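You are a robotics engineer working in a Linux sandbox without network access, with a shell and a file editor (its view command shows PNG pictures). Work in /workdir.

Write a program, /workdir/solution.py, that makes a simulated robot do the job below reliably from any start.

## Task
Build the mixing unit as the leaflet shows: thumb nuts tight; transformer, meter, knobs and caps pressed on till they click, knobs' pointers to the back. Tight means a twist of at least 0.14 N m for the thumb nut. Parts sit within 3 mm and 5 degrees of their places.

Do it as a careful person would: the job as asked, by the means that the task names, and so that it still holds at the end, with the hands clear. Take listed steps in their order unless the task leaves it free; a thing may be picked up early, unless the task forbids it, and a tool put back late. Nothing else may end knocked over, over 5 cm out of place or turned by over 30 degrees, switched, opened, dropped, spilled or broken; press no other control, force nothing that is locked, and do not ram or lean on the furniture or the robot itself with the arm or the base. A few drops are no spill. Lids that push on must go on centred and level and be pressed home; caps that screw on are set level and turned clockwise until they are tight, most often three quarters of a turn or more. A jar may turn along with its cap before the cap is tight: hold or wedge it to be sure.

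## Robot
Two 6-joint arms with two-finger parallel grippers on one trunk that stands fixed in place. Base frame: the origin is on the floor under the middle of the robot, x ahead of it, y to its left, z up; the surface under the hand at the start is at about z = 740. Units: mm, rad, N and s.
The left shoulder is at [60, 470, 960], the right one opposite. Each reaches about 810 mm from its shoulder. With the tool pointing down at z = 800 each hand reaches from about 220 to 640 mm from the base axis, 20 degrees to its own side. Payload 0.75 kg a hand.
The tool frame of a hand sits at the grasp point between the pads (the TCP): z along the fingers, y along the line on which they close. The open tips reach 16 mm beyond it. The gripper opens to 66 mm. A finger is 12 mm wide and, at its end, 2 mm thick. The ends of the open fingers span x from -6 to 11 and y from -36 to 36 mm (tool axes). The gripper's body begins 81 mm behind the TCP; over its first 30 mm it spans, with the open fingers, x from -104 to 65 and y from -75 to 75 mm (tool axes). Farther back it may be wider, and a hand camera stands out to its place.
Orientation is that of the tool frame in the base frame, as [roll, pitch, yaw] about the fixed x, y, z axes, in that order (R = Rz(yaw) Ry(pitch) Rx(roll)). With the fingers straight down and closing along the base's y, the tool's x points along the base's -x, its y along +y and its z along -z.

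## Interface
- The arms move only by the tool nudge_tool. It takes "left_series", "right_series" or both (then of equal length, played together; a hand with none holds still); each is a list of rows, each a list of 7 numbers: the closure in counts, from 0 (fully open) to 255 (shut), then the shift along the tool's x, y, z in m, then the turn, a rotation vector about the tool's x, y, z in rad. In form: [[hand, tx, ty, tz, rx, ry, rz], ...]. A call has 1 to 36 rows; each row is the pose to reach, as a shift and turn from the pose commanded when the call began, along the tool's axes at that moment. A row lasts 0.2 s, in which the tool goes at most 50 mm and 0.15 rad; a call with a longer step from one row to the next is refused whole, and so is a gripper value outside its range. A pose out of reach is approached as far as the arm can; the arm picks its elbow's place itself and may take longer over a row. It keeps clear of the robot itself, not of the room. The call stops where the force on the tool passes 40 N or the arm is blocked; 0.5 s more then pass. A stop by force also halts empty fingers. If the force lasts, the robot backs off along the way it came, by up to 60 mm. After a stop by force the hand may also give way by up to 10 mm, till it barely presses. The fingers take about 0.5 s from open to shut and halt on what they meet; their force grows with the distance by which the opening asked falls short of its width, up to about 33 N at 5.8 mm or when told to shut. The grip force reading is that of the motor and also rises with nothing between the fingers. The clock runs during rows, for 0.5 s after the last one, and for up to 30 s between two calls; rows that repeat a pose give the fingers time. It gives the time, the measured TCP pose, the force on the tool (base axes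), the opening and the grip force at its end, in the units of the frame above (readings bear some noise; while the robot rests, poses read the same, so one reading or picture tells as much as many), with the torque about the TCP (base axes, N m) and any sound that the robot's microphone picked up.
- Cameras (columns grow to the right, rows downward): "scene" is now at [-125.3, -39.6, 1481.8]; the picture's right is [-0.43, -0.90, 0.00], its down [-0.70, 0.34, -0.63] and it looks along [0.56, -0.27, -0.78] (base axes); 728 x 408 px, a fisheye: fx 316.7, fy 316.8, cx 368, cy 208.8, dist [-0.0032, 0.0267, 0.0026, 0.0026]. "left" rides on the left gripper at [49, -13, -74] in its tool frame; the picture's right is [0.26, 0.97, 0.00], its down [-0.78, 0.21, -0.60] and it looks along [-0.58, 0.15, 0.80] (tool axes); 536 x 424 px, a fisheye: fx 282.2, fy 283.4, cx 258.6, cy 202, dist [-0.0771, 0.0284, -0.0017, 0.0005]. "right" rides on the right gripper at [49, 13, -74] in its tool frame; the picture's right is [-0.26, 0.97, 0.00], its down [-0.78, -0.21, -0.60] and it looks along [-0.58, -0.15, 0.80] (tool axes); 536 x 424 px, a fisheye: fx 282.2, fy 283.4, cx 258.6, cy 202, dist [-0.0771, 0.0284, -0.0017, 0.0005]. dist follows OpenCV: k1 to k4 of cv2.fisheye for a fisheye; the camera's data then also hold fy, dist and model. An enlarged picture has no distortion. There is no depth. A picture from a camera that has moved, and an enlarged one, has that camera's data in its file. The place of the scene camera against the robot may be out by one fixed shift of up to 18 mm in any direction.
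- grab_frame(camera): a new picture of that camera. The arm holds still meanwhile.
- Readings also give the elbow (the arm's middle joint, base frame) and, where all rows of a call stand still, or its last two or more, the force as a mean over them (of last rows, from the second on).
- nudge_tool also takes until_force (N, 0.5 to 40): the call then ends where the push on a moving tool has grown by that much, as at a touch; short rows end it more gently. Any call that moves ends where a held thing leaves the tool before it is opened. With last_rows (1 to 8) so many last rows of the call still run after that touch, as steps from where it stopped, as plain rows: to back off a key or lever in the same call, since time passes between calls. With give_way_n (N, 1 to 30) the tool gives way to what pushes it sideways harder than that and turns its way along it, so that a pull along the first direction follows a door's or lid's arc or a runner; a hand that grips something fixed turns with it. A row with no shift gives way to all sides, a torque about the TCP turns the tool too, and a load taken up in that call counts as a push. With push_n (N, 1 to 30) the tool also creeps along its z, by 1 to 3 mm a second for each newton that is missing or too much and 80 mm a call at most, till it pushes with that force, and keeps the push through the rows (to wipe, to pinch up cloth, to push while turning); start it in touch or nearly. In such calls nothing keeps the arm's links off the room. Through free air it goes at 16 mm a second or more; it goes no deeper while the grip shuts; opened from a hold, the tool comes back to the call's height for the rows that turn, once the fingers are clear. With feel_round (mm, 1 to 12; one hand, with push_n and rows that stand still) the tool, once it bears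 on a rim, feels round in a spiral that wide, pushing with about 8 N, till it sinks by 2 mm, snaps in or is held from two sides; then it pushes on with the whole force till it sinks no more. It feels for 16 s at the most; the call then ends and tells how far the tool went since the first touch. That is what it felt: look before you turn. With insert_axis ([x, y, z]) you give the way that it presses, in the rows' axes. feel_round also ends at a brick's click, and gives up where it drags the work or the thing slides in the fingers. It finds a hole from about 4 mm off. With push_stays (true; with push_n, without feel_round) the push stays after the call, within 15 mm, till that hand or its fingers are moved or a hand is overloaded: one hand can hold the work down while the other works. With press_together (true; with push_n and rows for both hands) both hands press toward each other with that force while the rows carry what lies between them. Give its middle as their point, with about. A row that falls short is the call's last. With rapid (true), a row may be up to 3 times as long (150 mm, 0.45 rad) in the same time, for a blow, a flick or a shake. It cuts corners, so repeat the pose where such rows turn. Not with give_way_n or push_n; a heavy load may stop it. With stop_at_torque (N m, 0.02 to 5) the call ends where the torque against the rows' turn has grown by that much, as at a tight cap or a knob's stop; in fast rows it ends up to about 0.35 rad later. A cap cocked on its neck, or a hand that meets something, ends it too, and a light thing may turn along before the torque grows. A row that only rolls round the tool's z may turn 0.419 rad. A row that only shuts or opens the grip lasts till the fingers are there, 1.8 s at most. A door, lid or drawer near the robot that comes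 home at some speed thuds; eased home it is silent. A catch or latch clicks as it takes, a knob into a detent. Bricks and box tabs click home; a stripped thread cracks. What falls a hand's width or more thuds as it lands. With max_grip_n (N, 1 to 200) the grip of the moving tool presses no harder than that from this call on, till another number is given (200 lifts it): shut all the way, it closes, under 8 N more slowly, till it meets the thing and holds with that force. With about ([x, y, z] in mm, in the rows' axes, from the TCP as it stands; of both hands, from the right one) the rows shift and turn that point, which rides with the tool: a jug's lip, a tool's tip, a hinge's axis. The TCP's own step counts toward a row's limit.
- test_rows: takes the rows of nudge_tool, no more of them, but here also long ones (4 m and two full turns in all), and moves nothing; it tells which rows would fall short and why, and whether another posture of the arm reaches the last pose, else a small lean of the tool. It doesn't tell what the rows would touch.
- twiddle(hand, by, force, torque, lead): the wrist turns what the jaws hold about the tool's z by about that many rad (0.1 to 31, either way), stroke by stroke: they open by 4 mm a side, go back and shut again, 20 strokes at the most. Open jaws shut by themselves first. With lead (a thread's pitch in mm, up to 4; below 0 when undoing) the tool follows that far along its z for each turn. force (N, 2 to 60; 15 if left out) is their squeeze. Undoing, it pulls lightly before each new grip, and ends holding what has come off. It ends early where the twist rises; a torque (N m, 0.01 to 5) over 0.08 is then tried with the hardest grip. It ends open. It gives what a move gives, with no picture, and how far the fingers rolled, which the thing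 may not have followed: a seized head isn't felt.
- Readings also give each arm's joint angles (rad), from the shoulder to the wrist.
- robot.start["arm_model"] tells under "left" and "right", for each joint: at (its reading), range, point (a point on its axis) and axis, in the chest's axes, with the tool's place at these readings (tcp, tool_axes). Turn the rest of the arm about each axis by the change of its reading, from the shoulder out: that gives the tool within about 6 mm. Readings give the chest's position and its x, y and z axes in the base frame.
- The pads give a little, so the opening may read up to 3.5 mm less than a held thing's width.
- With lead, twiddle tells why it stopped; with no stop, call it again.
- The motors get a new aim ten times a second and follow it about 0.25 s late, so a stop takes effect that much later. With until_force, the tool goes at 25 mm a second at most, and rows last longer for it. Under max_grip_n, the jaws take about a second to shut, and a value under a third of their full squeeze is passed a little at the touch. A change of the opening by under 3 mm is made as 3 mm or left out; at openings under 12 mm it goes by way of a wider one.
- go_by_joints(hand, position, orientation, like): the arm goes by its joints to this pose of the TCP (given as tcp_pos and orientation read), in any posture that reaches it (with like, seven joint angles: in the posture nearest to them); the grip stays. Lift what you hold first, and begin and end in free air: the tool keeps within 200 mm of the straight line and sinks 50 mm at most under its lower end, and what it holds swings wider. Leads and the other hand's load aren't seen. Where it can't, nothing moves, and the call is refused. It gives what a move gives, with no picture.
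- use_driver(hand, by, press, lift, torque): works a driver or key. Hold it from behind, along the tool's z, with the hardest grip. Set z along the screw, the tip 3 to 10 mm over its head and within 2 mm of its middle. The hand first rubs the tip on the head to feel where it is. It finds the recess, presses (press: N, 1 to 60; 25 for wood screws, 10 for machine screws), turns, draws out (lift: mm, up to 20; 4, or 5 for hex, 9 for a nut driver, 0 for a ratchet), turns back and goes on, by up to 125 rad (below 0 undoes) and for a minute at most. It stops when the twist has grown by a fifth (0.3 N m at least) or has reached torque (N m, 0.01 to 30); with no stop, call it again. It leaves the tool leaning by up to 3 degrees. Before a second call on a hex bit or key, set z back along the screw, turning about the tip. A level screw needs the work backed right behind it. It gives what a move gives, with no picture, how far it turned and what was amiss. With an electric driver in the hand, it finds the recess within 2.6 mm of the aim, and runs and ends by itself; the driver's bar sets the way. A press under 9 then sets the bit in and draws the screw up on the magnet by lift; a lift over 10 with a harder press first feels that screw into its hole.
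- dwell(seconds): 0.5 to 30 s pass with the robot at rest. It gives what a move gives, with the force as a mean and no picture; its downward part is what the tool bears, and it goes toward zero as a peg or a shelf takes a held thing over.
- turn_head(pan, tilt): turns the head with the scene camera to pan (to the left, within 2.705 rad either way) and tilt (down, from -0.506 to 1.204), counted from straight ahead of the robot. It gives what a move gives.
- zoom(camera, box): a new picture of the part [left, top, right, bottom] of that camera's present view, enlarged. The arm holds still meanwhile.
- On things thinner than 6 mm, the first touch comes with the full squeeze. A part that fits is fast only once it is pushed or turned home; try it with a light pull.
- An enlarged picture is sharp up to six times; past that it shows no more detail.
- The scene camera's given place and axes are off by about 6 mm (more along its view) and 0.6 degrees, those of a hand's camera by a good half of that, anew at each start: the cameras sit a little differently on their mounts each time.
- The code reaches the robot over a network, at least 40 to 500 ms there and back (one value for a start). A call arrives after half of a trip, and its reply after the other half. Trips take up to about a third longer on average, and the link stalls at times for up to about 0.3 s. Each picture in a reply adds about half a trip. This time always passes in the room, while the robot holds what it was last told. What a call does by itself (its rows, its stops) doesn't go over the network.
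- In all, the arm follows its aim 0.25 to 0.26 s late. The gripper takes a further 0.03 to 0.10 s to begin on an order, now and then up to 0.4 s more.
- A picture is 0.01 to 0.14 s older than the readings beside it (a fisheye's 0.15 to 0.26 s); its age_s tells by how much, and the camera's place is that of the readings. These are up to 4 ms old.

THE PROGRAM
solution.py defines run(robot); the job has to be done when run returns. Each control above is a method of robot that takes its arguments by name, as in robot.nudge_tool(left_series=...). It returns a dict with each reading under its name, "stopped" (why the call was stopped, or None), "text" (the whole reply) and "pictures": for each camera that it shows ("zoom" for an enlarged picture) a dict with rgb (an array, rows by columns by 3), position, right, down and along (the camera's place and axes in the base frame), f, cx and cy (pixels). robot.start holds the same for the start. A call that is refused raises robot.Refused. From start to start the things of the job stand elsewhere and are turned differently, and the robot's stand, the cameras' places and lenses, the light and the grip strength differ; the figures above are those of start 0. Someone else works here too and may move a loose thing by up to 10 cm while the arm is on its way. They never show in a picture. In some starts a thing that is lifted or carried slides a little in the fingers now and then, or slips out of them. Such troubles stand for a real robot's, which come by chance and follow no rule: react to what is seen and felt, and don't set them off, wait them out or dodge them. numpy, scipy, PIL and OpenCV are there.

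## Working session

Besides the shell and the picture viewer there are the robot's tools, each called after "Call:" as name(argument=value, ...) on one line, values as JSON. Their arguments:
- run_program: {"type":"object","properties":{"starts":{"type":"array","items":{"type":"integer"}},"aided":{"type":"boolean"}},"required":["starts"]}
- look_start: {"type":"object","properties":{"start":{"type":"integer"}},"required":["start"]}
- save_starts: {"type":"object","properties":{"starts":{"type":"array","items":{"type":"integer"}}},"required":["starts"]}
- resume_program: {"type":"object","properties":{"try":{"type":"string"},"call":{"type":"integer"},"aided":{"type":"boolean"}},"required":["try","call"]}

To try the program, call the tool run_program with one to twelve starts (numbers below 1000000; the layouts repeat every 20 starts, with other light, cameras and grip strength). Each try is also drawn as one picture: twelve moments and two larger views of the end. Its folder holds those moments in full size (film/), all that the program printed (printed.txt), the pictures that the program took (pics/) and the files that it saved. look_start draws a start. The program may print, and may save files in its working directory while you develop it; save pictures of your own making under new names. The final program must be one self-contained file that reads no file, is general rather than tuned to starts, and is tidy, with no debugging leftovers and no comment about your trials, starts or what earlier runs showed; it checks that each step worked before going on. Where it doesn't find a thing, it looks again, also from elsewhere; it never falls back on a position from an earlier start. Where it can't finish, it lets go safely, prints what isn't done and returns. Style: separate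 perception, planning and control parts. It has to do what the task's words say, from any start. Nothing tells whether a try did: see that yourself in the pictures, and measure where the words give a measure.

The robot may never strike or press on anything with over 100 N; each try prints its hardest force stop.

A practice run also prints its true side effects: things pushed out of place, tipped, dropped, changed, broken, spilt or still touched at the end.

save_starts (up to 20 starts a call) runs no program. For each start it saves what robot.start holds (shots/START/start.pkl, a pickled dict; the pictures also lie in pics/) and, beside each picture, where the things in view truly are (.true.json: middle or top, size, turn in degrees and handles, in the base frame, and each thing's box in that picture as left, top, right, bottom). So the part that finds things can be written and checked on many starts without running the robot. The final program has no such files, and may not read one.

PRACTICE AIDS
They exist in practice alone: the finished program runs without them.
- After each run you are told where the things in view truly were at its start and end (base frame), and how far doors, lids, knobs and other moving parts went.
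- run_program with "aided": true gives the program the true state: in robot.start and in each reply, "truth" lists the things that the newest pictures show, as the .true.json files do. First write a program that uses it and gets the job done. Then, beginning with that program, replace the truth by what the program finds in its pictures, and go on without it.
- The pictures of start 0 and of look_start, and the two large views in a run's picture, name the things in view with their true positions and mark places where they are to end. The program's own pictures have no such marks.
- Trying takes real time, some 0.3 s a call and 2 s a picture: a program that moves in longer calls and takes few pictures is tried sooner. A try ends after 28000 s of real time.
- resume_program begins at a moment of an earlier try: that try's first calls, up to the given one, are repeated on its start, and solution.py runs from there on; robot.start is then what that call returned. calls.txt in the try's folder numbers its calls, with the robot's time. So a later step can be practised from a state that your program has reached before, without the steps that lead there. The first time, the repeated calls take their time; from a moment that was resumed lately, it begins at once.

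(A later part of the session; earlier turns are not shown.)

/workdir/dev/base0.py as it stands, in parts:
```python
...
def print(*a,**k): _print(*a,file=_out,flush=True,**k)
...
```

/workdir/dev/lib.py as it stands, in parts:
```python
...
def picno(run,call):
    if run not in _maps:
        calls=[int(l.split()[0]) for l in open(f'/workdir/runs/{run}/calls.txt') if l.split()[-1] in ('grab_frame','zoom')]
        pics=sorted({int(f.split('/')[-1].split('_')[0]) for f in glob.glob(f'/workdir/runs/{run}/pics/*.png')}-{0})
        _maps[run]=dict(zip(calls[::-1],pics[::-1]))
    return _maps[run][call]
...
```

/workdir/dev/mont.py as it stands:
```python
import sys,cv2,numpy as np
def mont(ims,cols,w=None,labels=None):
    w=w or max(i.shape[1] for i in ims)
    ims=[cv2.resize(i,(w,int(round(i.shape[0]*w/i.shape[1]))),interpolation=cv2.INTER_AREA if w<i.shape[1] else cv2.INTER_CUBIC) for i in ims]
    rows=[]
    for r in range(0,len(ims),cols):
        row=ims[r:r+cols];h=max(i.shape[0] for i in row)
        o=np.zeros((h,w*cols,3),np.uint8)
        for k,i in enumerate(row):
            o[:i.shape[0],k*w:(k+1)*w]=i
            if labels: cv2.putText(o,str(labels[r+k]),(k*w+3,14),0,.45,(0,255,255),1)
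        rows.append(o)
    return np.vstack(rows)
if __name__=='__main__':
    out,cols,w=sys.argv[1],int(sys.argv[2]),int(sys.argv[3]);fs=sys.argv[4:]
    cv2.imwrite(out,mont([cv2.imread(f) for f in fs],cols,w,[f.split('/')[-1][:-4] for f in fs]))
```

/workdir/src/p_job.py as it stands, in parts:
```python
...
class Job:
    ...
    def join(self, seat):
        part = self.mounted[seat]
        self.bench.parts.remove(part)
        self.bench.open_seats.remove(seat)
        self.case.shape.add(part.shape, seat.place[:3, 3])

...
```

```bash
cd /workdir && cat src/n_hand.py
```

```text
# =====================================================================================
# Control: what a hand does with its arm and its camera
# =====================================================================================

SEARCH = [(0, 0), (0, 0), (0.9, 0), (-0.9, 0), (0, 0.9), (0, -0.9), (0, 0), (1.1, 1.1), (-1.1, -1.1), (1.1, -1.1),
          (-1.1, 1.1)]
CARRY_HEIGHTS = (112.0, 100.0, 88.0, 76.0)
PRESSES = (8, 15, 22, 29, 35)
HARDEST_SHOVE = 22.0
ENTERED = 1.2
BEARING_TORQUE, TIGHT = 0.13, 0.21


class Hand:
    def __init__(self, bench, name):
        self.bench, self.name = bench, name
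        self.arm = Arm(bench.robot, name)
        self.camera = HandCamera(bench.robot, self.arm)
        self.parked = False
        self.held = self.hold = self.grip = None

    # ----- free air -----

    def park_pose(self):
        return drawn_in(self.arm, (-60 if self.name == "left" else -100) * DEG, 185, 1000)

    def draw_back(self):
        """Clears the head's view before anything is known: first straight back from the walls, then in."""
        self.arm.send([shifted(self.arm.aim, (-120, 15 * self.arm.linkage.sense, 0))])
        self.arm.swing([self.arm.linkage.inverse(self.park_pose())])
        self.parked = True

    def park(self):
        if not self.parked:
            self._go(self.park_pose())
            self.parked = True

    def travel(self, goal):
        """Goes through free air to a pose, with the other arm out of the way."""
        for other in self.bench.hands:
            if other is not self:
                other.park()
        self.parked = False
        self._go(goal)

    def _go(self, goal):
        load = [apply(self.hold, self.held.shape.rows[::8, :3])] if self.held else []
        stops = route(self.arm, goal, self.bench.obstacles(), load)
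        if stops is None:
            raise Trouble("there is no free way for the arm")
        if not self.arm.swing([self.arm.calibration.joints_for(T) for T in stops]):
            raise Trouble("the arm was stopped on its way")

    def glide(self, T):
        if not self.arm.glide(T):
            raise Trouble("the hand was stopped on its way")
        self.feel_hold()

    def rise(self):
        self.glide(clear_above(self.arm.tool, self.arm.opening, self.bench.obstacles()))

    def calibrate(self):
        """Learns where the camera sits, and where the hand truly is, from looks at the large things."""
        arm, camera = self.arm, self.camera
        arm.calibration, camera.mount = Calibration(arm.linkage), camera.given_mount
        views = calibration_views(arm, camera.mount, self.bench.fixtures, self.bench.obstacles(), 10)
        self.travel(views[0][1])
        fingers = []
        for opening in (46, 30, 14):
            arm.open_to(opening)
            fingers.append(camera.finger_view())
        score = camera.find_mount(fingers)
        log('mount', score, difference(camera.mount, camera.given_mount) * SC)
        if score < 0.6:
            raise Trouble(f"the {self.name} camera does not make out its fingers")
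        arm.open_to(0)
        shots = []
        for fixture, T in views:
            self.travel(T)
            shots.append((fixture, fixture.T, camera.wide().in_frame(arm.tool), arm.joints))
        self.bench.look_from_head()
        if any(gap(fixture.T, T)[0] > 3 for fixture, T, *_ in shots):
            raise Trouble("something was moved during the calibration")
        for reach, rolls in ((45, (-0.05, 0, 0.05)), (20, (0,)), (8, (0,))):
            sightings = []
            for fixture, T, picture, q in shots:
                view = picture.in_frame(inv(arm.calibration.true_pose(q)))
                fit = locate(fixture.shape, T, [view], [8, 8, 8, 0.05, 0.05, 0.05], reach, rolls, view.camera[:3, 3])
                if fit.score > 0.6:
                    sightings.append((q, T @ inv(fit.T) @ view.camera))
            misfits = arm.calibration.learn(sightings, camera.mount) if sightings else np.zeros(0)
            log('misfits', misfits, 'hand', arm.calibration.errors[18:] * SC)
        if (misfits < 3.5).sum() < max(5, 0.7 * len(shots)):
            raise Trouble(f"the {self.name} camera does not see things where the head saw them")

    # ----- looks -----

    def sight(self, fixture, wide=None):
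        """The pose of the case, the board or the panel as the hand sees it from where it is, or as a given picture shows it."""
        wide = wide or self.camera.wide()
        fits, sigma = [], ASKEW if fixture.askew else FLAT if self.held is self.bench.panel else [6, 6, 2, 0.012, 0.012, 0.04]
        for reach, rolls in ((12, (0,)), (50, (0, 0.06, -0.06, 0.13, -0.13))):
            if not fits or fits[0].score < fixture.sure:
                fits.append(locate(fixture.shape, fixture.T, [wide], sigma, reach, rolls))
        fit = max(fits, key=lambda fit: fit.score)
        log('    sight', fixture.name, [round(f.score, 2) for f in fits], fit.count, difference(fit.T, fixture.T) * SC)
        snap(wide, [(fixture.shape, fit.T)], 'sight')
        if fit.score < max(fixture.sure - 0.09, 0.6) or fit.count < 40:
            raise Trouble(f"the {fixture.name} is not where it was")
        fixture.T = fit.T if fixture.askew else laid_flat(fit.T)
        return fit.T

    def close_up(self, point, width):
        return self.camera.enlarged(self.camera.wide(), point, width)

    def follow_up(self, thing):
        """Where a thing lies just now, as seen from over it."""
        if isinstance(thing, Fixture):
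            return self.sight(thing)
        picture = self.close_up(thing.centre, 70)
        fit = track(thing.kind, thing.T, picture, [4, 4, 0.8, 0.02, 0.02, 0.2], 7)
        log('    track', round(fit.score, 2), difference(fit.T, thing.T) * SC)
        snap(picture, [(thing.shape, fit.T)], 'track')
        if fit.score < 0.55:
            raise Trouble(f"the {thing.name} is not where it was")
        thing.T = nearest_turn(thing.period, fit.T, thing.T)
        return thing.T

    @property
    def has_lost_hold(self):
        return self.held is not None and self.arm.opening < self.grip.width - 4.5

    def feel_hold(self):
        if self.has_lost_hold:
            raise Trouble(f"the {self.held.name} has slipped out of the grip")

    def check_hold(self, also=None):
        """Measures how the held thing lies in the hand; gives a wide picture and a close one that also shows a point.

        The fingers hide the panel from the hand's camera, so the head looks at that.
        """
        self.feel_hold()
        arm, bench, held = self.arm, self.bench, self.held
        if held is bench.panel:
            arm.rest()
            wide = close = bench.head_tile(bench.head_picture(), (arm.tool @ self.hold)[:3, 3] - EZ * 25)
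        else:
            wide = close = self.camera.wide()
        tool = arm.tool
        if isinstance(held, Fixture):
            picture = wide.in_frame(tool)
            fit, least = fit_held(held, self.hold, picture), held.sure - 0.15 * (held is bench.board)
        else:
            middle = apply(tool @ self.hold, held.kind.middle)
            close = self.camera.enlarged(wide, *((middle, 62) if also is None else (0.6 * middle + 0.4 * also, 85)))
            picture = close.in_frame(tool)
            fit, least = fit_gripped(held, self.hold, picture), 0.45
        log('    hold', round(fit.score, 2), difference(fit.T @ inv(self.hold) @ pose(p=PAD), pose(p=PAD)) * SC, self.arm.opening, self.arm.reading('grasp_force'))
        snap(picture, [(self.held.shape, fit.T)], 'hold')
        log(*(['      hook', round(angle_between(fit.T[:3, 2], -EZ) / DEG, 1), apply(fit.T, (0, np.sign(self.grip.G[1, 3]) * 130, 2.5)), apply(fit.T, (0, np.sign(self.grip.G[1, 3]) * 117, 32.5))] if isinstance(self.grip, Hook) else ['withheld']))
        if fit.score < least:
            raise Trouble(f"the {held.name} is not in the hand as it should be")
        self.hold = fit.T
        for picture in (wide, close):
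            picture.blockers = picture.blockers + [(held.shape, tool @ self.hold, 1.5)]
        return wide, close

    # ----- taking and leaving -----

    def grasp(self, thing, grip):
        """Comes down on a thing and shuts the fingers on it; gives the pose that the tool was meant to have for that."""
        arm = self.arm
        thing.inspected = False
        planned, T = thing.T, thing.T @ grip.coming
        arm.failed_grips.append(T)
        for _ in range(3):
            self.travel(clear_above(T, grip.opening, self.bench.obstacles()))
            arm.open_to(grip.opening)
            seen, before = self.follow_up(thing), T
            T = turned(planned @ grip.coming, rz(rotvec(seen @ inv(planned))[2]), apply(planned @ grip.coming, PAD))
            T = shifted(T, apply(seen @ grip.coming, PAD) - apply(T, PAD))
            if gap(seen, planned)[1] > 0.3 or arm_room(arm, T, self.bench.obstacles()) < 7 or joint_room(arm, T) < -1:
                raise Trouble(f"the {thing.name} does not lie as it seemed to")
            if gap(T, before)[0] < 10:
                break
        self.glide(shifted(T, way_up(T) * 14))
        self.glide(shifted(T, way_up(T) * 1.0))
        arm.settle(T, within=1.3, tries=2)
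        log('    at grip', difference(arm.tool @ pose(p=PAD), T @ pose(p=PAD)) * SC)
        miss = norm(apply(arm.tool, PAD) - apply(T, PAD))
        if isinstance(grip, Hook):
            arm.glide(T @ grip.way_in, 6.0, free=False)
            log('    threaded', difference(inv(T @ grip.way_in) @ arm.tool @ pose(p=PAD), pose(p=PAD)) * SC, arm.reading('contact_force'))
        elif grip.sink:
            arm.dip(arm.tool[2, 3] - T[2, 3] + grip.sink)
        if miss > 4.5 or not -4 < arm.shut() - grip.width < 2.5:
            log('    shut', arm.opening, grip.width)
            arm.open_to(grip.opening)
            self.rise()
            raise Trouble(f"the fingers did not close on the {thing.name} as they should")
        arm.failed_grips.pop()
        self.held, self.grip = thing, grip
        self.hold = as_held(grip, inv(arm.tool) @ seen)
        return T

    def take(self, thing, grip):
        """Grasps a thing and lifts it. The board or the panel is levelled as it rises, before it hangs by the grip alone."""
        T = shifted(self.grasp(thing, grip), EZ * HOVER)
        if isinstance(thing, Fixture):
            self.arm.load = (self.hold[:3, 3], -thing.weight * EZ)
            T = self.level_over(thing.T) if thing.askew else shifted(thing.T @ inv(self.hold), EZ * HOVER)
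            thing.T = thing.home = thing.home if thing.askew else thing.T
            thing.askew = False
        self.glide(T)
        self.check_hold()

    def let_go(self, wider=0.0):
        """Opens the fingers and rises from what they held."""
        arm, thing, start = self.arm, self.held, self.arm.tool
        thing.T = start @ self.hold
        self.held, arm.load = None, NO_LOAD
        arm.open_to(arm.opening + self.grip.gap + wider)
        if isinstance(self.grip, Hook):
            self.unhook(thing, start)
        self.rise()

    def unhook(self, panel, start):
        """Draws the finger out along the line on which it held the bar, so that it stays clear of that."""
        arm, bench = self.arm, self.bench
        arm.follow([arm.calibration.joints_for(start @ P) for P in self.grip.way_out], free=False)
        if not panel.askew:
            picture = bench.head_tile(bench.head_picture(), panel.T[:3, 3])
            fit = locate(panel.shape, panel.T, [picture], ASKEW, 24)
            log('    left', round(fit.score, 2), difference(fit.T, panel.T) * SC, arm.reading('contact_force'))
            snap(picture, [(panel.shape, fit.T)], 'left')
            if fit.score < panel.sure or (fit.T - panel.T)[2, 3] > 3:
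                arm.shut()
                self.held, panel.T = panel, panel.home
                raise Trouble("the panel has come along with the finger")
            panel.T = fit.T

    def put_down(self, goal):
        T = goal @ inv(self.hold)
        (self.glide if isinstance(self.held, Fixture) else self.travel)(shifted(T, EZ * HOVER))
        self.glide(shifted(T, EZ * 5))
        self.arm.dip(self.arm.tool[2, 3] - T[2, 3] + 1.5)
        log('    put', difference(self.arm.tool @ self.hold, goal) * SC)
        self.let_go()

    def back_off(self):
        """Rises clear of the work. If it holds the board or the panel well, it returns to over where that lay."""
        arm = self.arm
        if isinstance(self.held, Fixture):
            try:
                self.check_hold()
                return self.carry_to(self.held.T)
            except Trouble:
                self.abandon()
        if self.has_lost_hold:
            if self.held in self.bench.parts:
                self.bench.parts.remove(self.held)
                self.bench.lost_at = arm.tool[:3, 3] * (1, 1, 0) + EZ * MAT_TOP
            self.held = None
        if not self.parked and arm.tool[2, 3] < MAT_TOP + 125:
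            self.glide(shifted(arm.tool, EZ * (MAT_TOP + 125 - arm.tool[2, 3])))

    def abandon(self):
        """Gives up the board or the panel. If it still hangs between the fingers, it is lowered onto whatever is below."""
        arm, fixture, around = self.arm, self.held, self.bench.obstacles()
        T = arm.tool @ self.hold
        room = next(d for d in np.arange(0, 600, 3) if distance_to(around, footprint(fixture, T) - EZ * (5 + d)) < 5)
        log('   abandon', fixture.name, arm.opening, room, T[:3, 3])
        if arm.shut() > 1.2 and room > 6:
            arm.glide(shifted(arm.tool, -EZ * (room - 6)), 6.0, free=False)
        self.hold, fixture.askew = inv(arm.tool) @ shifted(T, -EZ * room), True
        self.let_go(13.0)

    def level_over(self, T):
        """The pose of the tool that holds the board or the panel level, high over a pose."""
        poses = [laid_flat(T, MAT_TOP + height) @ inv(self.hold) for height in CARRY_HEIGHTS]
        return next((P for P in poses if joint_room(self.arm, P) > 0), poses[-1])

    def carry_to(self, goal):
        """Levels the board or the panel, and carries it over all that stands on the mat to over a pose."""
        for _ in range(4):
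            hold = self.hold
            self.glide(self.level_over(self.arm.tool @ hold))
            self.check_hold()
            if gap(hold, self.hold)[1] < 0.03:
                break
        self.glide(self.level_over(goal))

    def put_aside(self):
        bench, thing = self.bench, self.held
        if isinstance(thing, Fixture):
            places = (shifted(thing.T, d) for d in sorted(grid(*[np.arange(-60, 61, 15)] * 2, [0]), key=norm))
            goal = next((T for T in places if distance_to(bench.things(), footprint(thing, T)) > 6), thing.T)
            self.carry_to(goal)
        else:
            spots = free_spots(bench.right.arm, bench.mat, bench.things(), thing.centre)
            poses, costs = resting_goals(thing.kind, spots)(self.grip)
            costs = costs + awkwardness(self.arm, poses @ inv(self.hold))
            goal = next((poses[i] for i in np.argsort(costs) if can_reach_in(
                self.arm, poses[i] @ inv(self.hold), self.grip.width + self.grip.gap, bench.obstacles())), thing.T)
        self.put_down(goal)

    # ----- fitting -----

    def height_over(self, seat):
        return (self.arm.tool @ self.hold)[2, 3] - seat[2, 3]

    def dip_into(self, seat, entry, depth, lever, clearance=4.5):
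        """Sets the held thing right over a seat, which it meets entry mm higher up, and lowers it by depth from there.

        A first dip through free air shows how much of a dip the shoulder's friction withholds.
        """
        arm = self.arm
        ready = arm.before_dip(shifted(seat @ inv(self.hold), EZ * entry), clearance)
        if gap(ready, arm.tool)[0] > 4:
            self.glide(ready)
        arm.settle(ready, self.hold[:3, 3], lever, within=0.35 + lever / 1000, for_dip=True)
        arm.dip(self.height_over(seat) - entry - 1.2)
        withheld = np.clip(self.height_over(seat) - entry - 1.2, 0, 3)
        log('      withheld', round(self.height_over(seat) - entry - 1.2, 2), difference(arm.tool @ self.hold, seat)[:2])
        arm.dip(self.height_over(seat) - entry + depth + withheld)

    def enter_fixture(self, place, entry, clearance):
        """Lowers the board or the panel into its place in the case, whose pegs or studs it meets entry mm higher up."""
        arm, case, first_hold = self.arm, self.bench.case, self.hold
        for offset in SEARCH:
            self.glide(shifted(case.T @ place @ inv(self.hold), EZ * (entry + 18)))
            seat = self.sight(case, self.check_hold()[0]) @ place
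            self.dip_into(shifted(seat, (*offset, 0)), entry, 4.5, 110.0, clearance)
            self.check_hold()
            log('   dip', offset, difference(arm.tool @ self.hold, seat) * SC, arm.reading('contact_force'))
            if self.height_over(seat) > entry - 2.3:
                arm.work_down(np.zeros(3), (1.8, 1.8))
                self.check_hold()
                log('   circled', difference(arm.tool @ self.hold, seat) * SC, arm.reading('contact_force'))
            if self.height_over(seat) < entry - 2.3:
                arm.work_down((seat - arm.tool @ self.hold)[:3, 3] * (0.5, 0.5, 1) - EZ, (2, 4))
                self.check_hold()
                log('   sunk', difference(arm.tool @ self.hold, seat) * SC, arm.reading('contact_force'))
                if apply(arm.tool @ self.hold, self.held.corners)[:, 2].max() - seat[2, 3] < 0.6 * entry:
                    return
            self.glide(shifted(arm.tool, EZ * 28))
            self.check_hold()
            if gap(self.hold, first_hold)[1] > 0.13:
                raise Trouble(f"the {self.held.name} has turned in the fingers")
        raise Trouble(f"the {self.held.name} does not go in")

    def enter_part(self, seat, place):
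        """Sets the held part on its seat, in the turn that the place has, and pushes it home."""
        arm, case = self.arm, self.bench.case
        shape = seat.shape_on(case.shape)
        caught = seat.entry - ENTERED - 1 if seat.kind is NUT else 0.62 * seat.entry

        def beside():
            T = case.T @ place @ inv(self.hold)
            return shifted(T, EZ * (seat.entry + 12) - unit(T[:3, 0] * (1, 1, 0)) * (seat.kind.size.max() / 2 + 12))

        def aim():
            self.glide(beside())
            point = apply(case.T @ place, EZ * seat.entry)
            wide, close = self.check_hold(point)
            T = self.sight(case, wide)
            fit = fit_seat(shape, T, close, point)
            log('    seat', round(fit.score, 2), fit.count, difference(fit.T, T)[:3], fit.sigma[:3])
            snap(close, [(shape, fit.T)], 'seat')
            return (fit.T if fit.score > 0.45 else T) @ place

        self.travel(shifted(beside(), EZ * 25))
        for offset in SEARCH:
            if offset == (0, 0):
                T = aim()
            clicks = arm.clicks
            self.dip_into(shifted(T, (*offset, 0)), seat.entry, 3.5, 12.0)
            log('   dip', offset, 'sunk', round(seat.entry - self.height_over(T), 2), difference(arm.tool @ self.hold, T) * SC, arm.reading('contact_force'))
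            if self.height_over(T) > seat.entry - ENTERED:
                arm.work_down(-EZ * 2.5, (1.4, 1.4))
                log('   circled', round(seat.entry - self.height_over(T), 2), difference(arm.tool @ self.hold, T) * SC, arm.reading('contact_force'))
            if self.height_over(T) < seat.entry - ENTERED:
                arm.sink(self.height_over(T) - 3 * (seat.kind is NUT))
                log('   sunk', difference(arm.tool @ self.hold, T) * SC)
                if self.height_over(T) < caught and seat.kind is not NUT:
                    if seat.kind in (KNOB, MASTER) and arm.clicks == clicks:
                        self.turn_pointer(T)
                    if arm.clicks > clicks or self.press(self.height_over(T)):
                        return
                self.check_hold()
                if self.height_over(T) < caught:
                    return
            arm.dip(self.height_over(T) - seat.entry - 3.5)
        raise Trouble(f"the {self.held.name} does not go in")

    def turn_pointer(self, seat):
        """Turns the held knob on its shaft till it points as its seat does."""
        for _ in range(3):
            self.check_hold()
            knob = self.arm.tool @ self.hold
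            off = rotvec(knob @ inv(seat))[2]
            log('   pointer', round(off / DEG, 1))
            if abs(off) < 2 * DEG:
                break
            self.arm.spin(self.arm.tool, knob[:3, 3], off)

    def press(self, depth):
        """Presses so far down, harder each time; gives whether something clicked."""
        T, clicks = shifted(self.arm.tool, -EZ * depth), self.arm.clicks
        for force in PRESSES:
            free = self.arm.press(T, force)
            log('   press', force, difference(self.arm.tool, T) * SC, self.arm.reading('contact_force'), self.arm.clicks - clicks)
            if self.arm.clicks > clicks or not free:
                break
        return self.arm.clicks > clicks

    def come_down(self, point, opening, leans):
        """Brings the fingertips to a point on the unit, with as little turning as there is room for."""
        arm, around = self.arm, self.bench.obstacles(*self.bench.parts)
        poses = np.array([Grip(point, yaw, lean, 0.0).G for yaw in np.arange(0, 360, 15) * DEG for lean in leans])
        costs = awkwardness(arm, poses) + [0.3 * gap(T, arm.tool)[1] for T in poses]
        T = next((T for T in poses[np.argsort(costs)] if can_reach_in(arm, T, opening, around)), None)
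        if T is None:
            raise Trouble("the hand can't reach down there")
        self.travel(shifted(T, EZ * HOVER))
        arm.open_to(opening)
        self.glide(shifted(T, EZ * 14))
        self.glide(T)

    def press_top(self, part, depth):
        """Presses with the shut fingers on a part that stands so far proud; gives whether it clicked."""
        self.come_down(apply(part.T, EZ * (part.kind.height + 3)), 0.0, UPRIGHT_LEANS)
        clicked = self.press(depth + 3)
        self.rise()
        self.arm.open_to(45)
        return clicked

    def look_at_mounted(self, part, seat):
        """The pose of a part against the seat that it has been set on, or None if it is not to be seen there."""
        case = self.bench.case
        wide = self.camera.wide()
        T = self.sight(case, wide) @ seat.place
        close = self.camera.enlarged(wide, apply(T, part.kind.middle), 62)
        close.blockers = close.blockers + [(case.shape, T @ inv(seat.place), -0.3)]
        fits = [track(part.kind, T @ pose(p=EZ * height), close, [0.7, 0.7, 3, 0.015, 0.015, 0.1], 1.5)
                for height in np.linspace(0, seat.entry, 3)]
        fit = max(fits, key=lambda fit: fit.score)
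        part.T = nearest_turn(part.kind.period, fit.T, T)
        log('   mounted', part.name, [round(f.score, 2) for f in fits], difference(part.T, T) * SC, [(t['centre'], t['foot_top_z'], t['yaw'], t['tilt']) for t in RB.lasttruth if norm(np.array(t['centre']) - part.centre) < 22 and part.kind.name in t['name']])
        snap(close, [(part.shape, fit.T)], 'mounted')
        return inv(T) @ part.T if fit.score > 0.6 else None

    def screw_down(self, nut, free):
        """Runs a nut down its stud in strokes and tightens it. It is known to turn freely for so many rad."""
        arm, case, home = self.arm, self.bench.case, nut.centre
        wide_open = NUT.size[0] + 10

        def round_nut():
            return Grip(nut.centre - EZ * 3.5, heading(-arm.tool[:, 0]), 0.0, 0.0).G

        self.come_down(nut.centre - EZ * 3.5, wide_open, [0.0])
        for _ in range(14):
            arm.spin(round_nut(), nut.centre, free_turn(arm, round_nut(), nut.centre, -1, self.bench.obstacles()))
            fit = track(NUT, nut.T, self.close_up(nut.centre, 70), [3, 3, 1, 0.005, 0.005, 0.1], 6)
            if fit.score < 0.55:
                raise Trouble("the thumb nut is no longer between the fingers")
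            case.T, nut.T = shifted(case.T, (fit.T - nut.T)[:3, 3] * (1, 1, 0)), fit.T
            arm.settle(round_nut(), within=0.7, tries=6)
            if abs(arm.shut() - NUT.size[0]) > 4:
                raise Trouble("the fingers did not close on the thumb nut")
            room = free_turn(arm, arm.tool, nut.centre, 1, self.bench.obstacles())
            quick = min(room, free)
            if quick:
                back = np.clip(home - nut.centre, (-3, -3, 0), (3, 3, 0)) * (1, 1, 0) * quick / room
                arm.spin(arm.tool, nut.centre, quick, back - EZ * quick * NUT_LEAD, 0.13)
                free -= quick
            log('   stroke', round(fit.score, 2), nut.centre - home, round(quick, 1), arm.reading('torque'), arm.opening)
            tight = self.tighten(nut.centre, room - quick)
            if arm.opening < NUT.size[0] - 6:
                raise Trouble("the fingers have slipped off the thumb nut")
            arm.open_to(wide_open)
            if tight:
                return self.rise()
        raise Trouble("the thumb nut does not get tight")

    def tighten(self, centre, room):
        """Twists on step by step, for so many rad at most; gives whether the nut has withstood the full twist three times.

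        The fingers pass on that much only just after the nut's flats, so the steps are small once something resists.
        """
        arm, start, angle, torques = self.arm, self.arm.tool, 0.0, [0.0]
        while angle < room and arm.opening > NUT.size[0] - 6:
            angle += 0.05 if max(torques[-12:]) > BEARING_TORQUE else 0.17
            torques.append(arm.twist(shifted(turned(start, rz(-angle), centre), -EZ * angle * NUT_LEAD)))
            if sum(torque >= TIGHT for torque in torques[-24:]) >= 3:
                log('   tighten', round(angle, 1), torques, arm.opening)
                return True
        log('   not tight', round(angle, 1), torques, arm.opening)
        return False

    def shove(self, case, goal, way, P):
        """Slides the case one way to a pose, with the open fingers brought against a wall from the pose P in its frame.

        The push grows as the hand falls behind its line. That lies a little high, for a downward push jams the rubber feet.
        """
        arm = self.arm
        self.travel(case.T @ shifted(P, EZ * 45))
        arm.open_to(FULL_OPENING)
        self.glide(self.sight(case) @ P)
        touching = shifted(P, way * 12)
        start, end, way = case.T @ touching, goal @ touching, goal[:3, :3] @ way
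        push = np.zeros(3)
        for _ in range(45):
            left = way @ (end - arm.tool)[:3, 3]
            T = shifted(blend(end, start, np.clip((left - 6) / gap(start, end)[0], 0, 1)), 2 * EZ)
            arm.load = (PAD, -push)
            if left < 3 or norm(push) > HARDEST_SHOVE or not arm.glide(T, free=False):
                break
            log('   shove', push, round(left), difference(arm.tool, T) * SC, arm.reading('contact_force'))
            push += np.clip(0.22 * (T - arm.tool)[:3, 3], -1.5, 1.5)
            push[2] = max(push[2], -1.0)
        arm.load = NO_LOAD
        case.T = laid_flat(arm.tool @ inv(touching))
        self.glide(shifted(arm.tool, -way * 12))
        self.glide(shifted(arm.tool, EZ * 45))
        self.sight(case)
```

```bash
cd /workdir && cat src/p_job.py && grep -n "class Ground" -A40 src/j_parts.py | head -70
```

```text
# =====================================================================================
# The job, step by step
# =====================================================================================

BOARD_PLACE, PANEL_PLACE = pose(p=(0, 0, BOARD_LEVEL)), pose(p=(0, 0, PANEL_LEVEL))
UPRIGHT_REACH = 573.0
FARTHEST_FORWARD, FARTHEST_RIGHT = 70.0, 70.0
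TRIES = 6


class Job:
    def __init__(self, bench):
        self.bench, self.case, self.hand = bench, bench.case, bench.right
        self.troubled = False
        self.slid = np.zeros(3)
        self.mounted = {}
        self.clicked = set()

    def steps(self):
        """What is to be done, in the leaflet's order."""
        def fitting(step, seats):
            return [(seat.name, partial(step, seat)) for seat in seats]

        return ([(f"calibration of the {hand.name} hand", hand.calibrate) for hand in self.bench.hands]
                + [("board", self.seat_board)] + fitting(self.press_on, BOARD_SEATS)
                + [("panel", self.seat_panel)] + fitting(self.screw_on, NUT_SEATS)
                + fitting(self.press_on, KNOB_SEATS + CAP_SEATS) + [("return of the unit to its place", self.push_case_back)])

    def attempt(self, step):
        """Tries a step a few times; gives whether it got done."""
        for _ in range(TRIES):
            try:
                if self.troubled:
                    self.bench.recover()
                    self.troubled = False
                step()
                return True
            except (Trouble, self.bench.robot.Refused, np.linalg.LinAlgError) as trouble:
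                print(f"Trouble: {trouble}.")
                log('TROUBLE', trouble)
                self.troubled = True
        return False

    def carry_out(self):
        """Takes the steps till one fails, and then the hands clear; gives the names of those that are not done."""
        steps = self.steps()
        while steps and self.attempt(steps[0][1]):
            steps.pop(0)
        self.attempt(self.bench.clear_hands)
        return [name for name, _ in steps]

    def stud_reach(self, T):
        """How far the right arm has to reach for the farthest stud of the case."""
        return np.linalg.norm((apply(T, np.c_[STUDS, np.zeros(4)]) - self.hand.arm.shoulder)[:, :2], axis=1).max()

    def slide_case(self, goal, way):
        """Has either hand slide the case along one of its axes."""
        case, start, around = self.case, self.case.T, self.bench.obstacles()
        for hand in self.bench.hands[::-1]:
            for P in shoving_poses(case, way):
                if (can_reach_in(hand.arm, start @ P, FULL_OPENING, around)
                        and can_reach_in(hand.arm, goal @ P, FULL_OPENING, around[:2])):
                    hand.shove(case, goal, way, P)
                    self.slid += (inv(start) @ case.T)[:3, 3]
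                    return
        raise Trouble("the case is out of reach")

    def draw_case_near(self, way=-EX, limit=FARTHEST_FORWARD):
        """Slides the case till the upright right hand reaches all of its studs, but not off the mat."""
        mat = self.bench.mat
        for _ in range(3):
            square = pose(mat[:3, :3], self.case.T[:3, 3])
            for needed in range(0, 200, 2):
                goal = square @ pose(p=way * needed)
                place = (inv(mat) @ goal)[:3, 3]
                if way @ place > limit or (place[0] < 22 and self.stud_reach(goal) < UPRIGHT_REACH):
                    break
            log('case needs', needed, way)
            if needed < 14:
                return
            self.slide_case(goal, way)

    def push_case_back(self):
        for axis in (EY, EX):
            if -axis @ self.slid > 15:
                self.slide_case(self.case.T @ pose(p=-axis * self.slid), axis)
        if self.slid.min() < -30:
            raise Trouble("the unit did not slide back")

    def plan_move(self, hand, fixture, grips, start, goal):
        around = self.bench.obstacles(fixture)
        return next(carries(hand.arm, start, grips, seat_goals(goal, 2 * np.pi),
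                            around + [(fixture.shape, start)], around + [(fixture.shape, goal)]), None)

    def bring_near(self, fixture, grips, plan_from, cost):
        """Has the board or the panel set down where the right hand takes it at less than this cost, if that can be done."""
        bench, options = self.bench, []
        square = pose(bench.mat[:3, :3], (fixture.home if fixture.askew else fixture.T)[:3, 3])
        for shift in grid(np.arange(-75, 46, 15), np.arange(-165, 106, 15), [0]):
            T = square @ pose(p=shift)
            on_mat = Ground(bench.mat).beyond_edges(T[:3, 3]).max() < -45
            if on_mat and distance_to(bench.obstacles(fixture)[:1] + bench.things(fixture), footprint(fixture, T) + EZ * 5) > 8:
                plan = plan_from(T)
                options += [(plan.cost + norm(shift) / 200, T)] if plan and plan.cost < cost else []
        moves = []
        for later, T in sorted(options, key=lambda option: option[0]):
            plans = filter(None, (self.plan_move(hand, fixture, grips(False), fixture.T, T) for hand in bench.hands))
            moves += [(later + 0.5 * plan.cost, plan) for plan in plans]
            if len(moves) > 8:
                break
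        if moves:
            plan = min(moves, key=lambda move: move[0])[1]
            log('near', plan.hand, plan.goal[:2, 3] - fixture.T[:2, 3], plan.grip.G[:3, 3], angle_between(plan.grip.G[:3, 2], -EZ) / DEG)
            self.move(fixture, plan)

    def move(self, thing, plan):
        hand, on_top = getattr(self.bench, plan.hand), isinstance(thing, Fixture) and thing.askew
        hand.take(thing, plan.grip)
        if on_top:
            hand.carry_to(plan.goal)
        hand.put_down(plan.goal)

    def lower_into_case(self, fixture, grips, place, entry, clearance):
        """Seats the board or the panel, which meets its pegs or studs entry mm over its place."""
        def plan_from(T):
            return self.plan_move(hand, fixture, grips(True), T, self.case.T @ place)

        hand = self.hand
        self.draw_case_near()
        plan = plan_from(fixture.T)
        if not plan or plan.cost > (3.0 if fixture.askew else 1.7):
            self.bring_near(fixture, grips, plan_from, plan.cost - 0.3 if plan else np.inf)
            plan = plan_from(fixture.T)
        if not plan:
            raise Trouble(f"the {fixture.name} is out of reach")
        log('grip', plan.cost, angle_between(plan.grip.G[:3, 2], -EZ) / DEG)
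        hand.take(fixture, plan.grip)
        hand.carry_to(plan.goal)
        hand.sight(self.case, hand.check_hold()[0])
        hand.enter_fixture(place, entry, clearance)
        hand.let_go()
        self.bench.fixtures.remove(fixture)
        self.case.shape.add(fixture.shape, place[:3, 3])
        self.case.shape.drop_covered_edges()

    def seat_board(self):
        self.lower_into_case(self.bench.board, board_grips, BOARD_PLACE, PEG_TOP - BOARD_LEVEL, 4.5)

    def seat_panel(self):
        self.lower_into_case(self.bench.panel, panel_grips, PANEL_PLACE, STUD_TOP - PANEL_LEVEL + 0.7, 9.5)

    def plan_fit(self, part, seat, leans):
        if part.tilt > STEEP:
            return None
        goals = seat_goals(self.case.T @ seat.place, part.kind.period)
        grips = part_grips(part, leans)
        return next(carries(self.hand.arm, part.T, grips, goals, self.bench.obstacles(), self.bench.obstacles(part)), None)

    def relays(self, part, T):
        """The ways for either hand to take a part that lies at T and leave it on a free spot, the best first."""
        bench, moved = self.bench, Part(part.kind, part.colour, T)
        spots = free_spots(self.hand.arm, bench.mat, bench.things(part), moved.centre)
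        around = bench.obstacles(part)
        for grips in (usual_grips, slanting_grips):
            yield from heapq.merge(*(carries(hand.arm, T, grips(moved), resting_goals(part.kind, spots),
                                             around + [(part.shape, T)], around)
                                     for hand in bench.hands), key=lambda plan: plan.cost)

    def cost_to_stand(self, part, T):
        """What it costs to set a part upright from a pose. Less counts where there are several ways."""
        costs = [plan.cost for plan in islice(self.relays(part, T), 40) if stands(plan.goal)]
        return costs[0] + 3 / len(costs) ** 0.5 if costs else 20.0

    def plan_relay(self, part):
        """A move that leaves a part upright, or else the one after which it is best set upright."""
        plans = []
        for plan in islice(self.relays(part, part.T), 400):
            if stands(plan.goal):
                return plan
            if len(plans) < 14 and all(gap(plan.goal, other.goal)[1] > 0.6 or gap(plan.goal, other.goal)[0] > 50 for other in plans):
                plans.append(plan)
        if not plans:
            raise Trouble(f"the {part.name} is out of reach")
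        return min(plans, key=lambda plan: plan.cost + self.cost_to_stand(part, plan.goal) + np.random.uniform(0, 0.3))

    def make_ready(self, seat):
        """Has a part laid anew till the right hand can take it for its seat; gives the part and the plan for that."""
        for moves in range(7):
            part = self.bench.find(seat)
            plan = self.plan_fit(part, seat, UPRIGHT_LEANS[:None if moves else 3])
            if plan:
                return part, plan
            if self.bench.inspect_neighbours(part):
                continue
            plan = self.plan_relay(part)
            log('relay', part.name, plan.hand, round(plan.cost, 2), [round(angle_between((T @ plan.grip.G)[:3, 2], -EZ) / DEG) for T in (part.T, plan.goal)], plan.goal[:3, 3], plan.goal[2, 2])
            self.move(part, plan)
        raise Trouble(f"the {seat.name} does not come to stand within reach")

    def set_on(self, seat):
        """Fetches a part for a seat that has none yet, and sets it on."""
        hand = self.hand
        if seat in self.mounted:
            self.mounted[seat].T = self.case.T @ seat.place
            return
        part, plan = self.make_ready(seat)
        log('fit', part.name, round(plan.cost, 2), round(angle_between(plan.grip.G[:3, 2], -EZ) / DEG))
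        hand.take(part, plan.grip)
        clicks = hand.arm.clicks
        hand.enter_part(seat, inv(self.case.T) @ plan.goal)
        self.mounted[seat] = part
        if hand.arm.clicks > clicks:
            self.clicked.add(seat)
        hand.let_go()

    def look_at_seat(self, seat, expected=np.inf):
        """The pose of the part on a seat against its place. That it stands higher than expected has to show from all sides.

        One that has not clicked and can't be seen there is lost.
        """
        bench, hand, part = self.bench, self.hand, self.mounted[seat]
        middle = apply(self.case.T @ seat.place, part.kind.middle)
        views = (plan_view(hand.arm, hand.camera.mount, middle, bench.obstacles(), [], side) for side in (-EX, EY, -EY))
        here, offsets = hand.arm.tool, []
        for T in chain([here] * (norm(here[:3, 3] - middle) < 90), (T for T in views if T is not None)):
            if T is not here:
                hand.travel(T)
                hand.arm.open_to(50)
            offset = hand.look_at_mounted(part, seat)
            offsets += [] if offset is None else [offset]
            if offsets and offsets[-1][2, 3] < expected:
                break
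        if offsets or seat in self.clicked:
            return min(offsets, key=lambda offset: offset[2, 3], default=np.eye(4))
        bench.parts.remove(self.mounted.pop(seat))
        bench.lost_at = middle
        raise Trouble(f"the {part.name} has not stayed on its seat")

    def correct_pointer(self, seat, offset):
        """Turns a knob that sits on its shaft with this offset, if its pointer is not well to the back."""
        hand, knob = self.hand, self.mounted[seat]
        for _ in range(2):
            plan = abs(rotvec(offset)[2]) > 3 * DEG and self.plan_fit(knob, seat, UPRIGHT_LEANS)
            if plan:
                hand.grasp(knob, plan.grip)
                try:
                    hand.turn_pointer(hand.sight(self.case) @ seat.place)
                finally:
                    hand.let_go()
                offset = self.look_at_seat(seat)
        if abs(rotvec(offset)[2]) > 5 * DEG:
            raise Trouble(f"the {seat.name} does not point to the back")

    def join(self, seat):
        part = self.mounted[seat]
        self.bench.parts.remove(part)
        self.bench.open_seats.remove(seat)
        self.case.shape.add(part.shape, seat.place[:3, 3])

    def press_on(self, seat):
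        self.draw_case_near()
        self.set_on(seat)
        if seat not in self.clicked and self.hand.press_top(self.mounted[seat], self.look_at_seat(seat)[2, 3]):
            self.clicked.add(seat)
        limit = min(seat.entry - 1, 2.5) if seat in self.clicked else 0.6
        offset = self.look_at_seat(seat, limit)
        if offset[2, 3] > limit:
            self.clicked.discard(seat)
            raise Trouble(f"the {seat.name} has not gone home")
        if seat in KNOB_SEATS:
            self.correct_pointer(seat, offset)
        self.join(seat)

    def screw_on(self, seat):
        self.draw_case_near()
        self.draw_case_near(-EY, FARTHEST_RIGHT)
        free = 0.0 if seat in self.mounted else NUT_FREE_RUN
        self.set_on(seat)
        self.look_at_seat(seat)
        self.hand.screw_down(self.mounted[seat], free)
        if self.look_at_seat(seat, 2.5)[2, 3] > 2.5:
            raise Trouble("the thumb nut has seized before it is down")
        self.join(seat)


def run(robot):
    bench = Bench(robot)
    try:
        bench.survey()
    except Trouble as trouble:
        print(f"Nothing is done: {trouble}.")
        return
    left = Counter(Job(bench).carry_out())
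    if left:
        print("Not done:", ", ".join(f"{name} ({count} times)" if count > 1 else name for name, count in left.items()))
    else:
        print("The mixing unit is built.")
48:class Ground:
49-    """Where loose parts may lie: the mat with its pose T, and the table round it. A part's level is sure within give."""
50-
51-    area, give = TABLE_AREA, 0.7
52-
53-    def __init__(self, T):
54-        self.T = T
55-
56-    def room(self, points):
57-        """How far points lie inside the area."""
58-        local = apply(inv(self.T), points)[..., :2]
59-        return np.minimum(local - self.area[0], self.area[1] - local).min(-1)
60-
61-    def beyond_edges(self, points):
62-        return np.abs(apply(inv(self.T), points)[..., :2]) - np.array(MAT_SIZE) / 2
63-
64-    def level(self, points):
65-        return np.where(self.beyond_edges(points).max(-1) < -2, MAT_TOP, TABLE_TOP)
66-
67-    def is_printed(self, point):
68-        """Whether a point lies over the mat's label, whose edges may pass for those of a part."""
69-        return (np.abs(apply(inv(self.T), point)[:2] - MAT_LABEL[:2]) < np.array(MAT_LABEL[2:]) / 2 + 10).all()
70-
71-    def tipping_axes(self, point):
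72-        side = np.sign(apply(inv(self.T), point))
73-        return [np.cross(EZ, side[i] * self.T[:3, i]) for i, beyond in enumerate(self.beyond_edges(point)) if -6 < beyond < 22]
74-
75-    def spots_in(self, picture, cell=2.0):
76-        """Places at which something stands out from both the row and the column that it lies in."""
77-        xs, ys = np.arange(-270, 230, cell), np.arange(-540, 600, cell)
78-        plan = apply(self.T, grid(xs, ys, [6])).reshape(len(ys), len(xs), 3)
79-        pixels = picture.project(plan)
80-        view = picture.sample(pixels, picture.even)
81-        usual = (np.median([np.roll(view, 5 * k, axis) for k in range(-5, 6)], 0) for axis in (0, 1))
82-        oddness = np.minimum(*(np.linalg.norm(view - colour, axis=2) for colour in usual))
83-        oddness = cv2.GaussianBlur(np.clip(oddness - 12, 0, 50) * picture.inside(pixels), (0, 0), 6 / cell)
84-        points = peaks_of(oddness, 7, plan)
85-        return points[(self.room(points) > 0) & picture.sees(points + EZ * 6)]
86-
87-
88-class Deck(Ground):
```

```bash
cd /workdir && grep -v "settle\|withheld\|parts \[" runs/049_start274/out.txt | cut -c1-170 | head -50; ls runs/049_start274/*.ck; python3 - <<'E'
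exec(open('/workdir/dev/lib.py').read())
n=picno('049_start274',355); print(n)
import glob
fs=[glob.glob(f'runs/049_start274/pics/{k:03d}_*.png')[0] for k in range(n,n+5)]
print(fs)
os.system('python3 dev/mont.py /tmp/r89.png 3 620 '+' '.join(fs))
E
```

```text
[312 226s] case needs 2 [-1. -0. -0.]
[312 226s] grip 0.3469254901090837 14.164053103316116
[316 229s]     sight panel [0.97] 434 [-0.81  0.08  0.29 -0.42  0.12  0.45]
[318 230s]     at grip [-0.45  0.4   0.28  1.96  4.42  2.04]
[322 235s]     hold 0.9 [ -0.26  -0.69   0.04  48.39 -29.06  84.26] 8.5 27.7
[325 238s]     hold 0.86 [-0.08  0.01  0.09 16.43 -4.13 26.46] 8.9 28.4
[327 240s]     hold 0.86 [-0.06 -0.    0.1   8.96 -0.3  14.82] 8.9 28.2
[328 242s]    >> nudge_tool stopped in row 6 (right hand): the held thing left the tool; the commanded pose is now the measured one
[328 242s] TROUBLE the hand was stopped on its way
[328 242s]    abandon panel 0.0 63 [ 585.07 -484.96  868.83]
[339 249s]    refound case 0.83 [ 0.36 -0.17 -0.01  0.04 -0.03 -1.23]
[339 270s]    refound panel 0.45 [-100.23  202.28  -57.8   -10.53   20.57  115.76]
[339 315s]    askew panel 0.82 [ 111.71 -256.85   28.48  224.23  -31.25 -245.86]
[339 320s] case needs 2 [-1. -0. -0.]
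[339 320s] grip 0.4945790558618201 14.164053103316116
[343 333s]     sight panel [0.93] 443 [ 0.63 -0.62 -0.74 -1.94  0.35 -1.08]
[345 335s]     at grip [-0.82 -0.98  0.31 -1.95  2.11  1.61]
[348 339s]    >> nudge_tool stopped in row 9 (right hand): the held thing left the tool; the commanded pose is now the measured one
[348 339s] TROUBLE the hand was stopped on its way
[348 339s]    abandon panel 0.0 33 [ 602.24 -538.98  858.78]
[359 347s]    refound case 0.83 [ 0.    0.   -0.01  0.04 -0.03  0.04]
[359 368s]    refound panel 0.43 [-117.39  256.3   -77.75  -32.91   18.06  261.61]
[359 415s]    askew panel 0.63 [ 270.88   18.28  179.23 -492.26  459.09 1048.66]
[359 434s] case needs 2 [-1. -0. -0.]
[359 435s] TROUBLE the panel is out of reach
[364 447s]    refound case 0.83 [ 0.01 -0.   -0.01  0.04 -0.03 -0.15]
[364 467s]    refound panel 0.7 [ -40.84  -96.12 -179.23  623.71 -149.7   -55.75]
[364 511s]    askew panel 0.66 [ 559.57  -69.96  -51.94  188.23   15.15 1557.32]
[364 530s] case needs 2 [-1. -0. -0.]
[364 531s] TROUBLE the panel is out of reach
[369 542s]    refound case 0.83 [-0.    0.   -0.01  0.04 -0.03  0.19]
[369 558s]    refound panel 0.6 [  67.69   52.03   51.94 -115.54 -125.12  -71.56]
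[369 606s]    askew panel 0.75 [ 857.61   39.09  -10.87  157.64  358.25 1412.57]
[369 628s] case needs 2 [-1. -0. -0.]
[369 629s] TROUBLE the panel is out of reach
[374 641s]    refound case 0.83 [ 0.    0.   -0.01  0.04 -0.03 -0.08]
[374 663s]    refound panel 0.52 [ -48.06   56.45   10.86  115.72 -340.12   55.24]
[374 713s]    askew panel 0.97 [ 765.3    51.82   15.38  303.28  479.28 1432.36]
[374 734s] case needs 2 [-1. -0. -0.]
[374 735s] TROUBLE the panel is out of reach
[379 748s]    refound case 0.83 [-0.01 -0.   -0.01  0.04 -0.03  0.05]
[379 771s]    refound panel 0.6 [-137.44  -69.1   -15.39   93.44 -510.04   22.3 ]
[379 819s]    askew panel 0.97 [ 789.16   50.77    2.01  305.2   477.47 1434.29]
[379 839s] END
396
['runs/049_start274/pics/396_scene.png', 'runs/049_start274/pics/397_zoom.png', 'runs/049_start274/pics/398_zoom.png', 'runs/049_start274/pics/399_zoom.png', 'runs/049_start274/pics/400_zoom.png']ls: cannot access 'runs/049_start274/*.ck': No such file or directory
```

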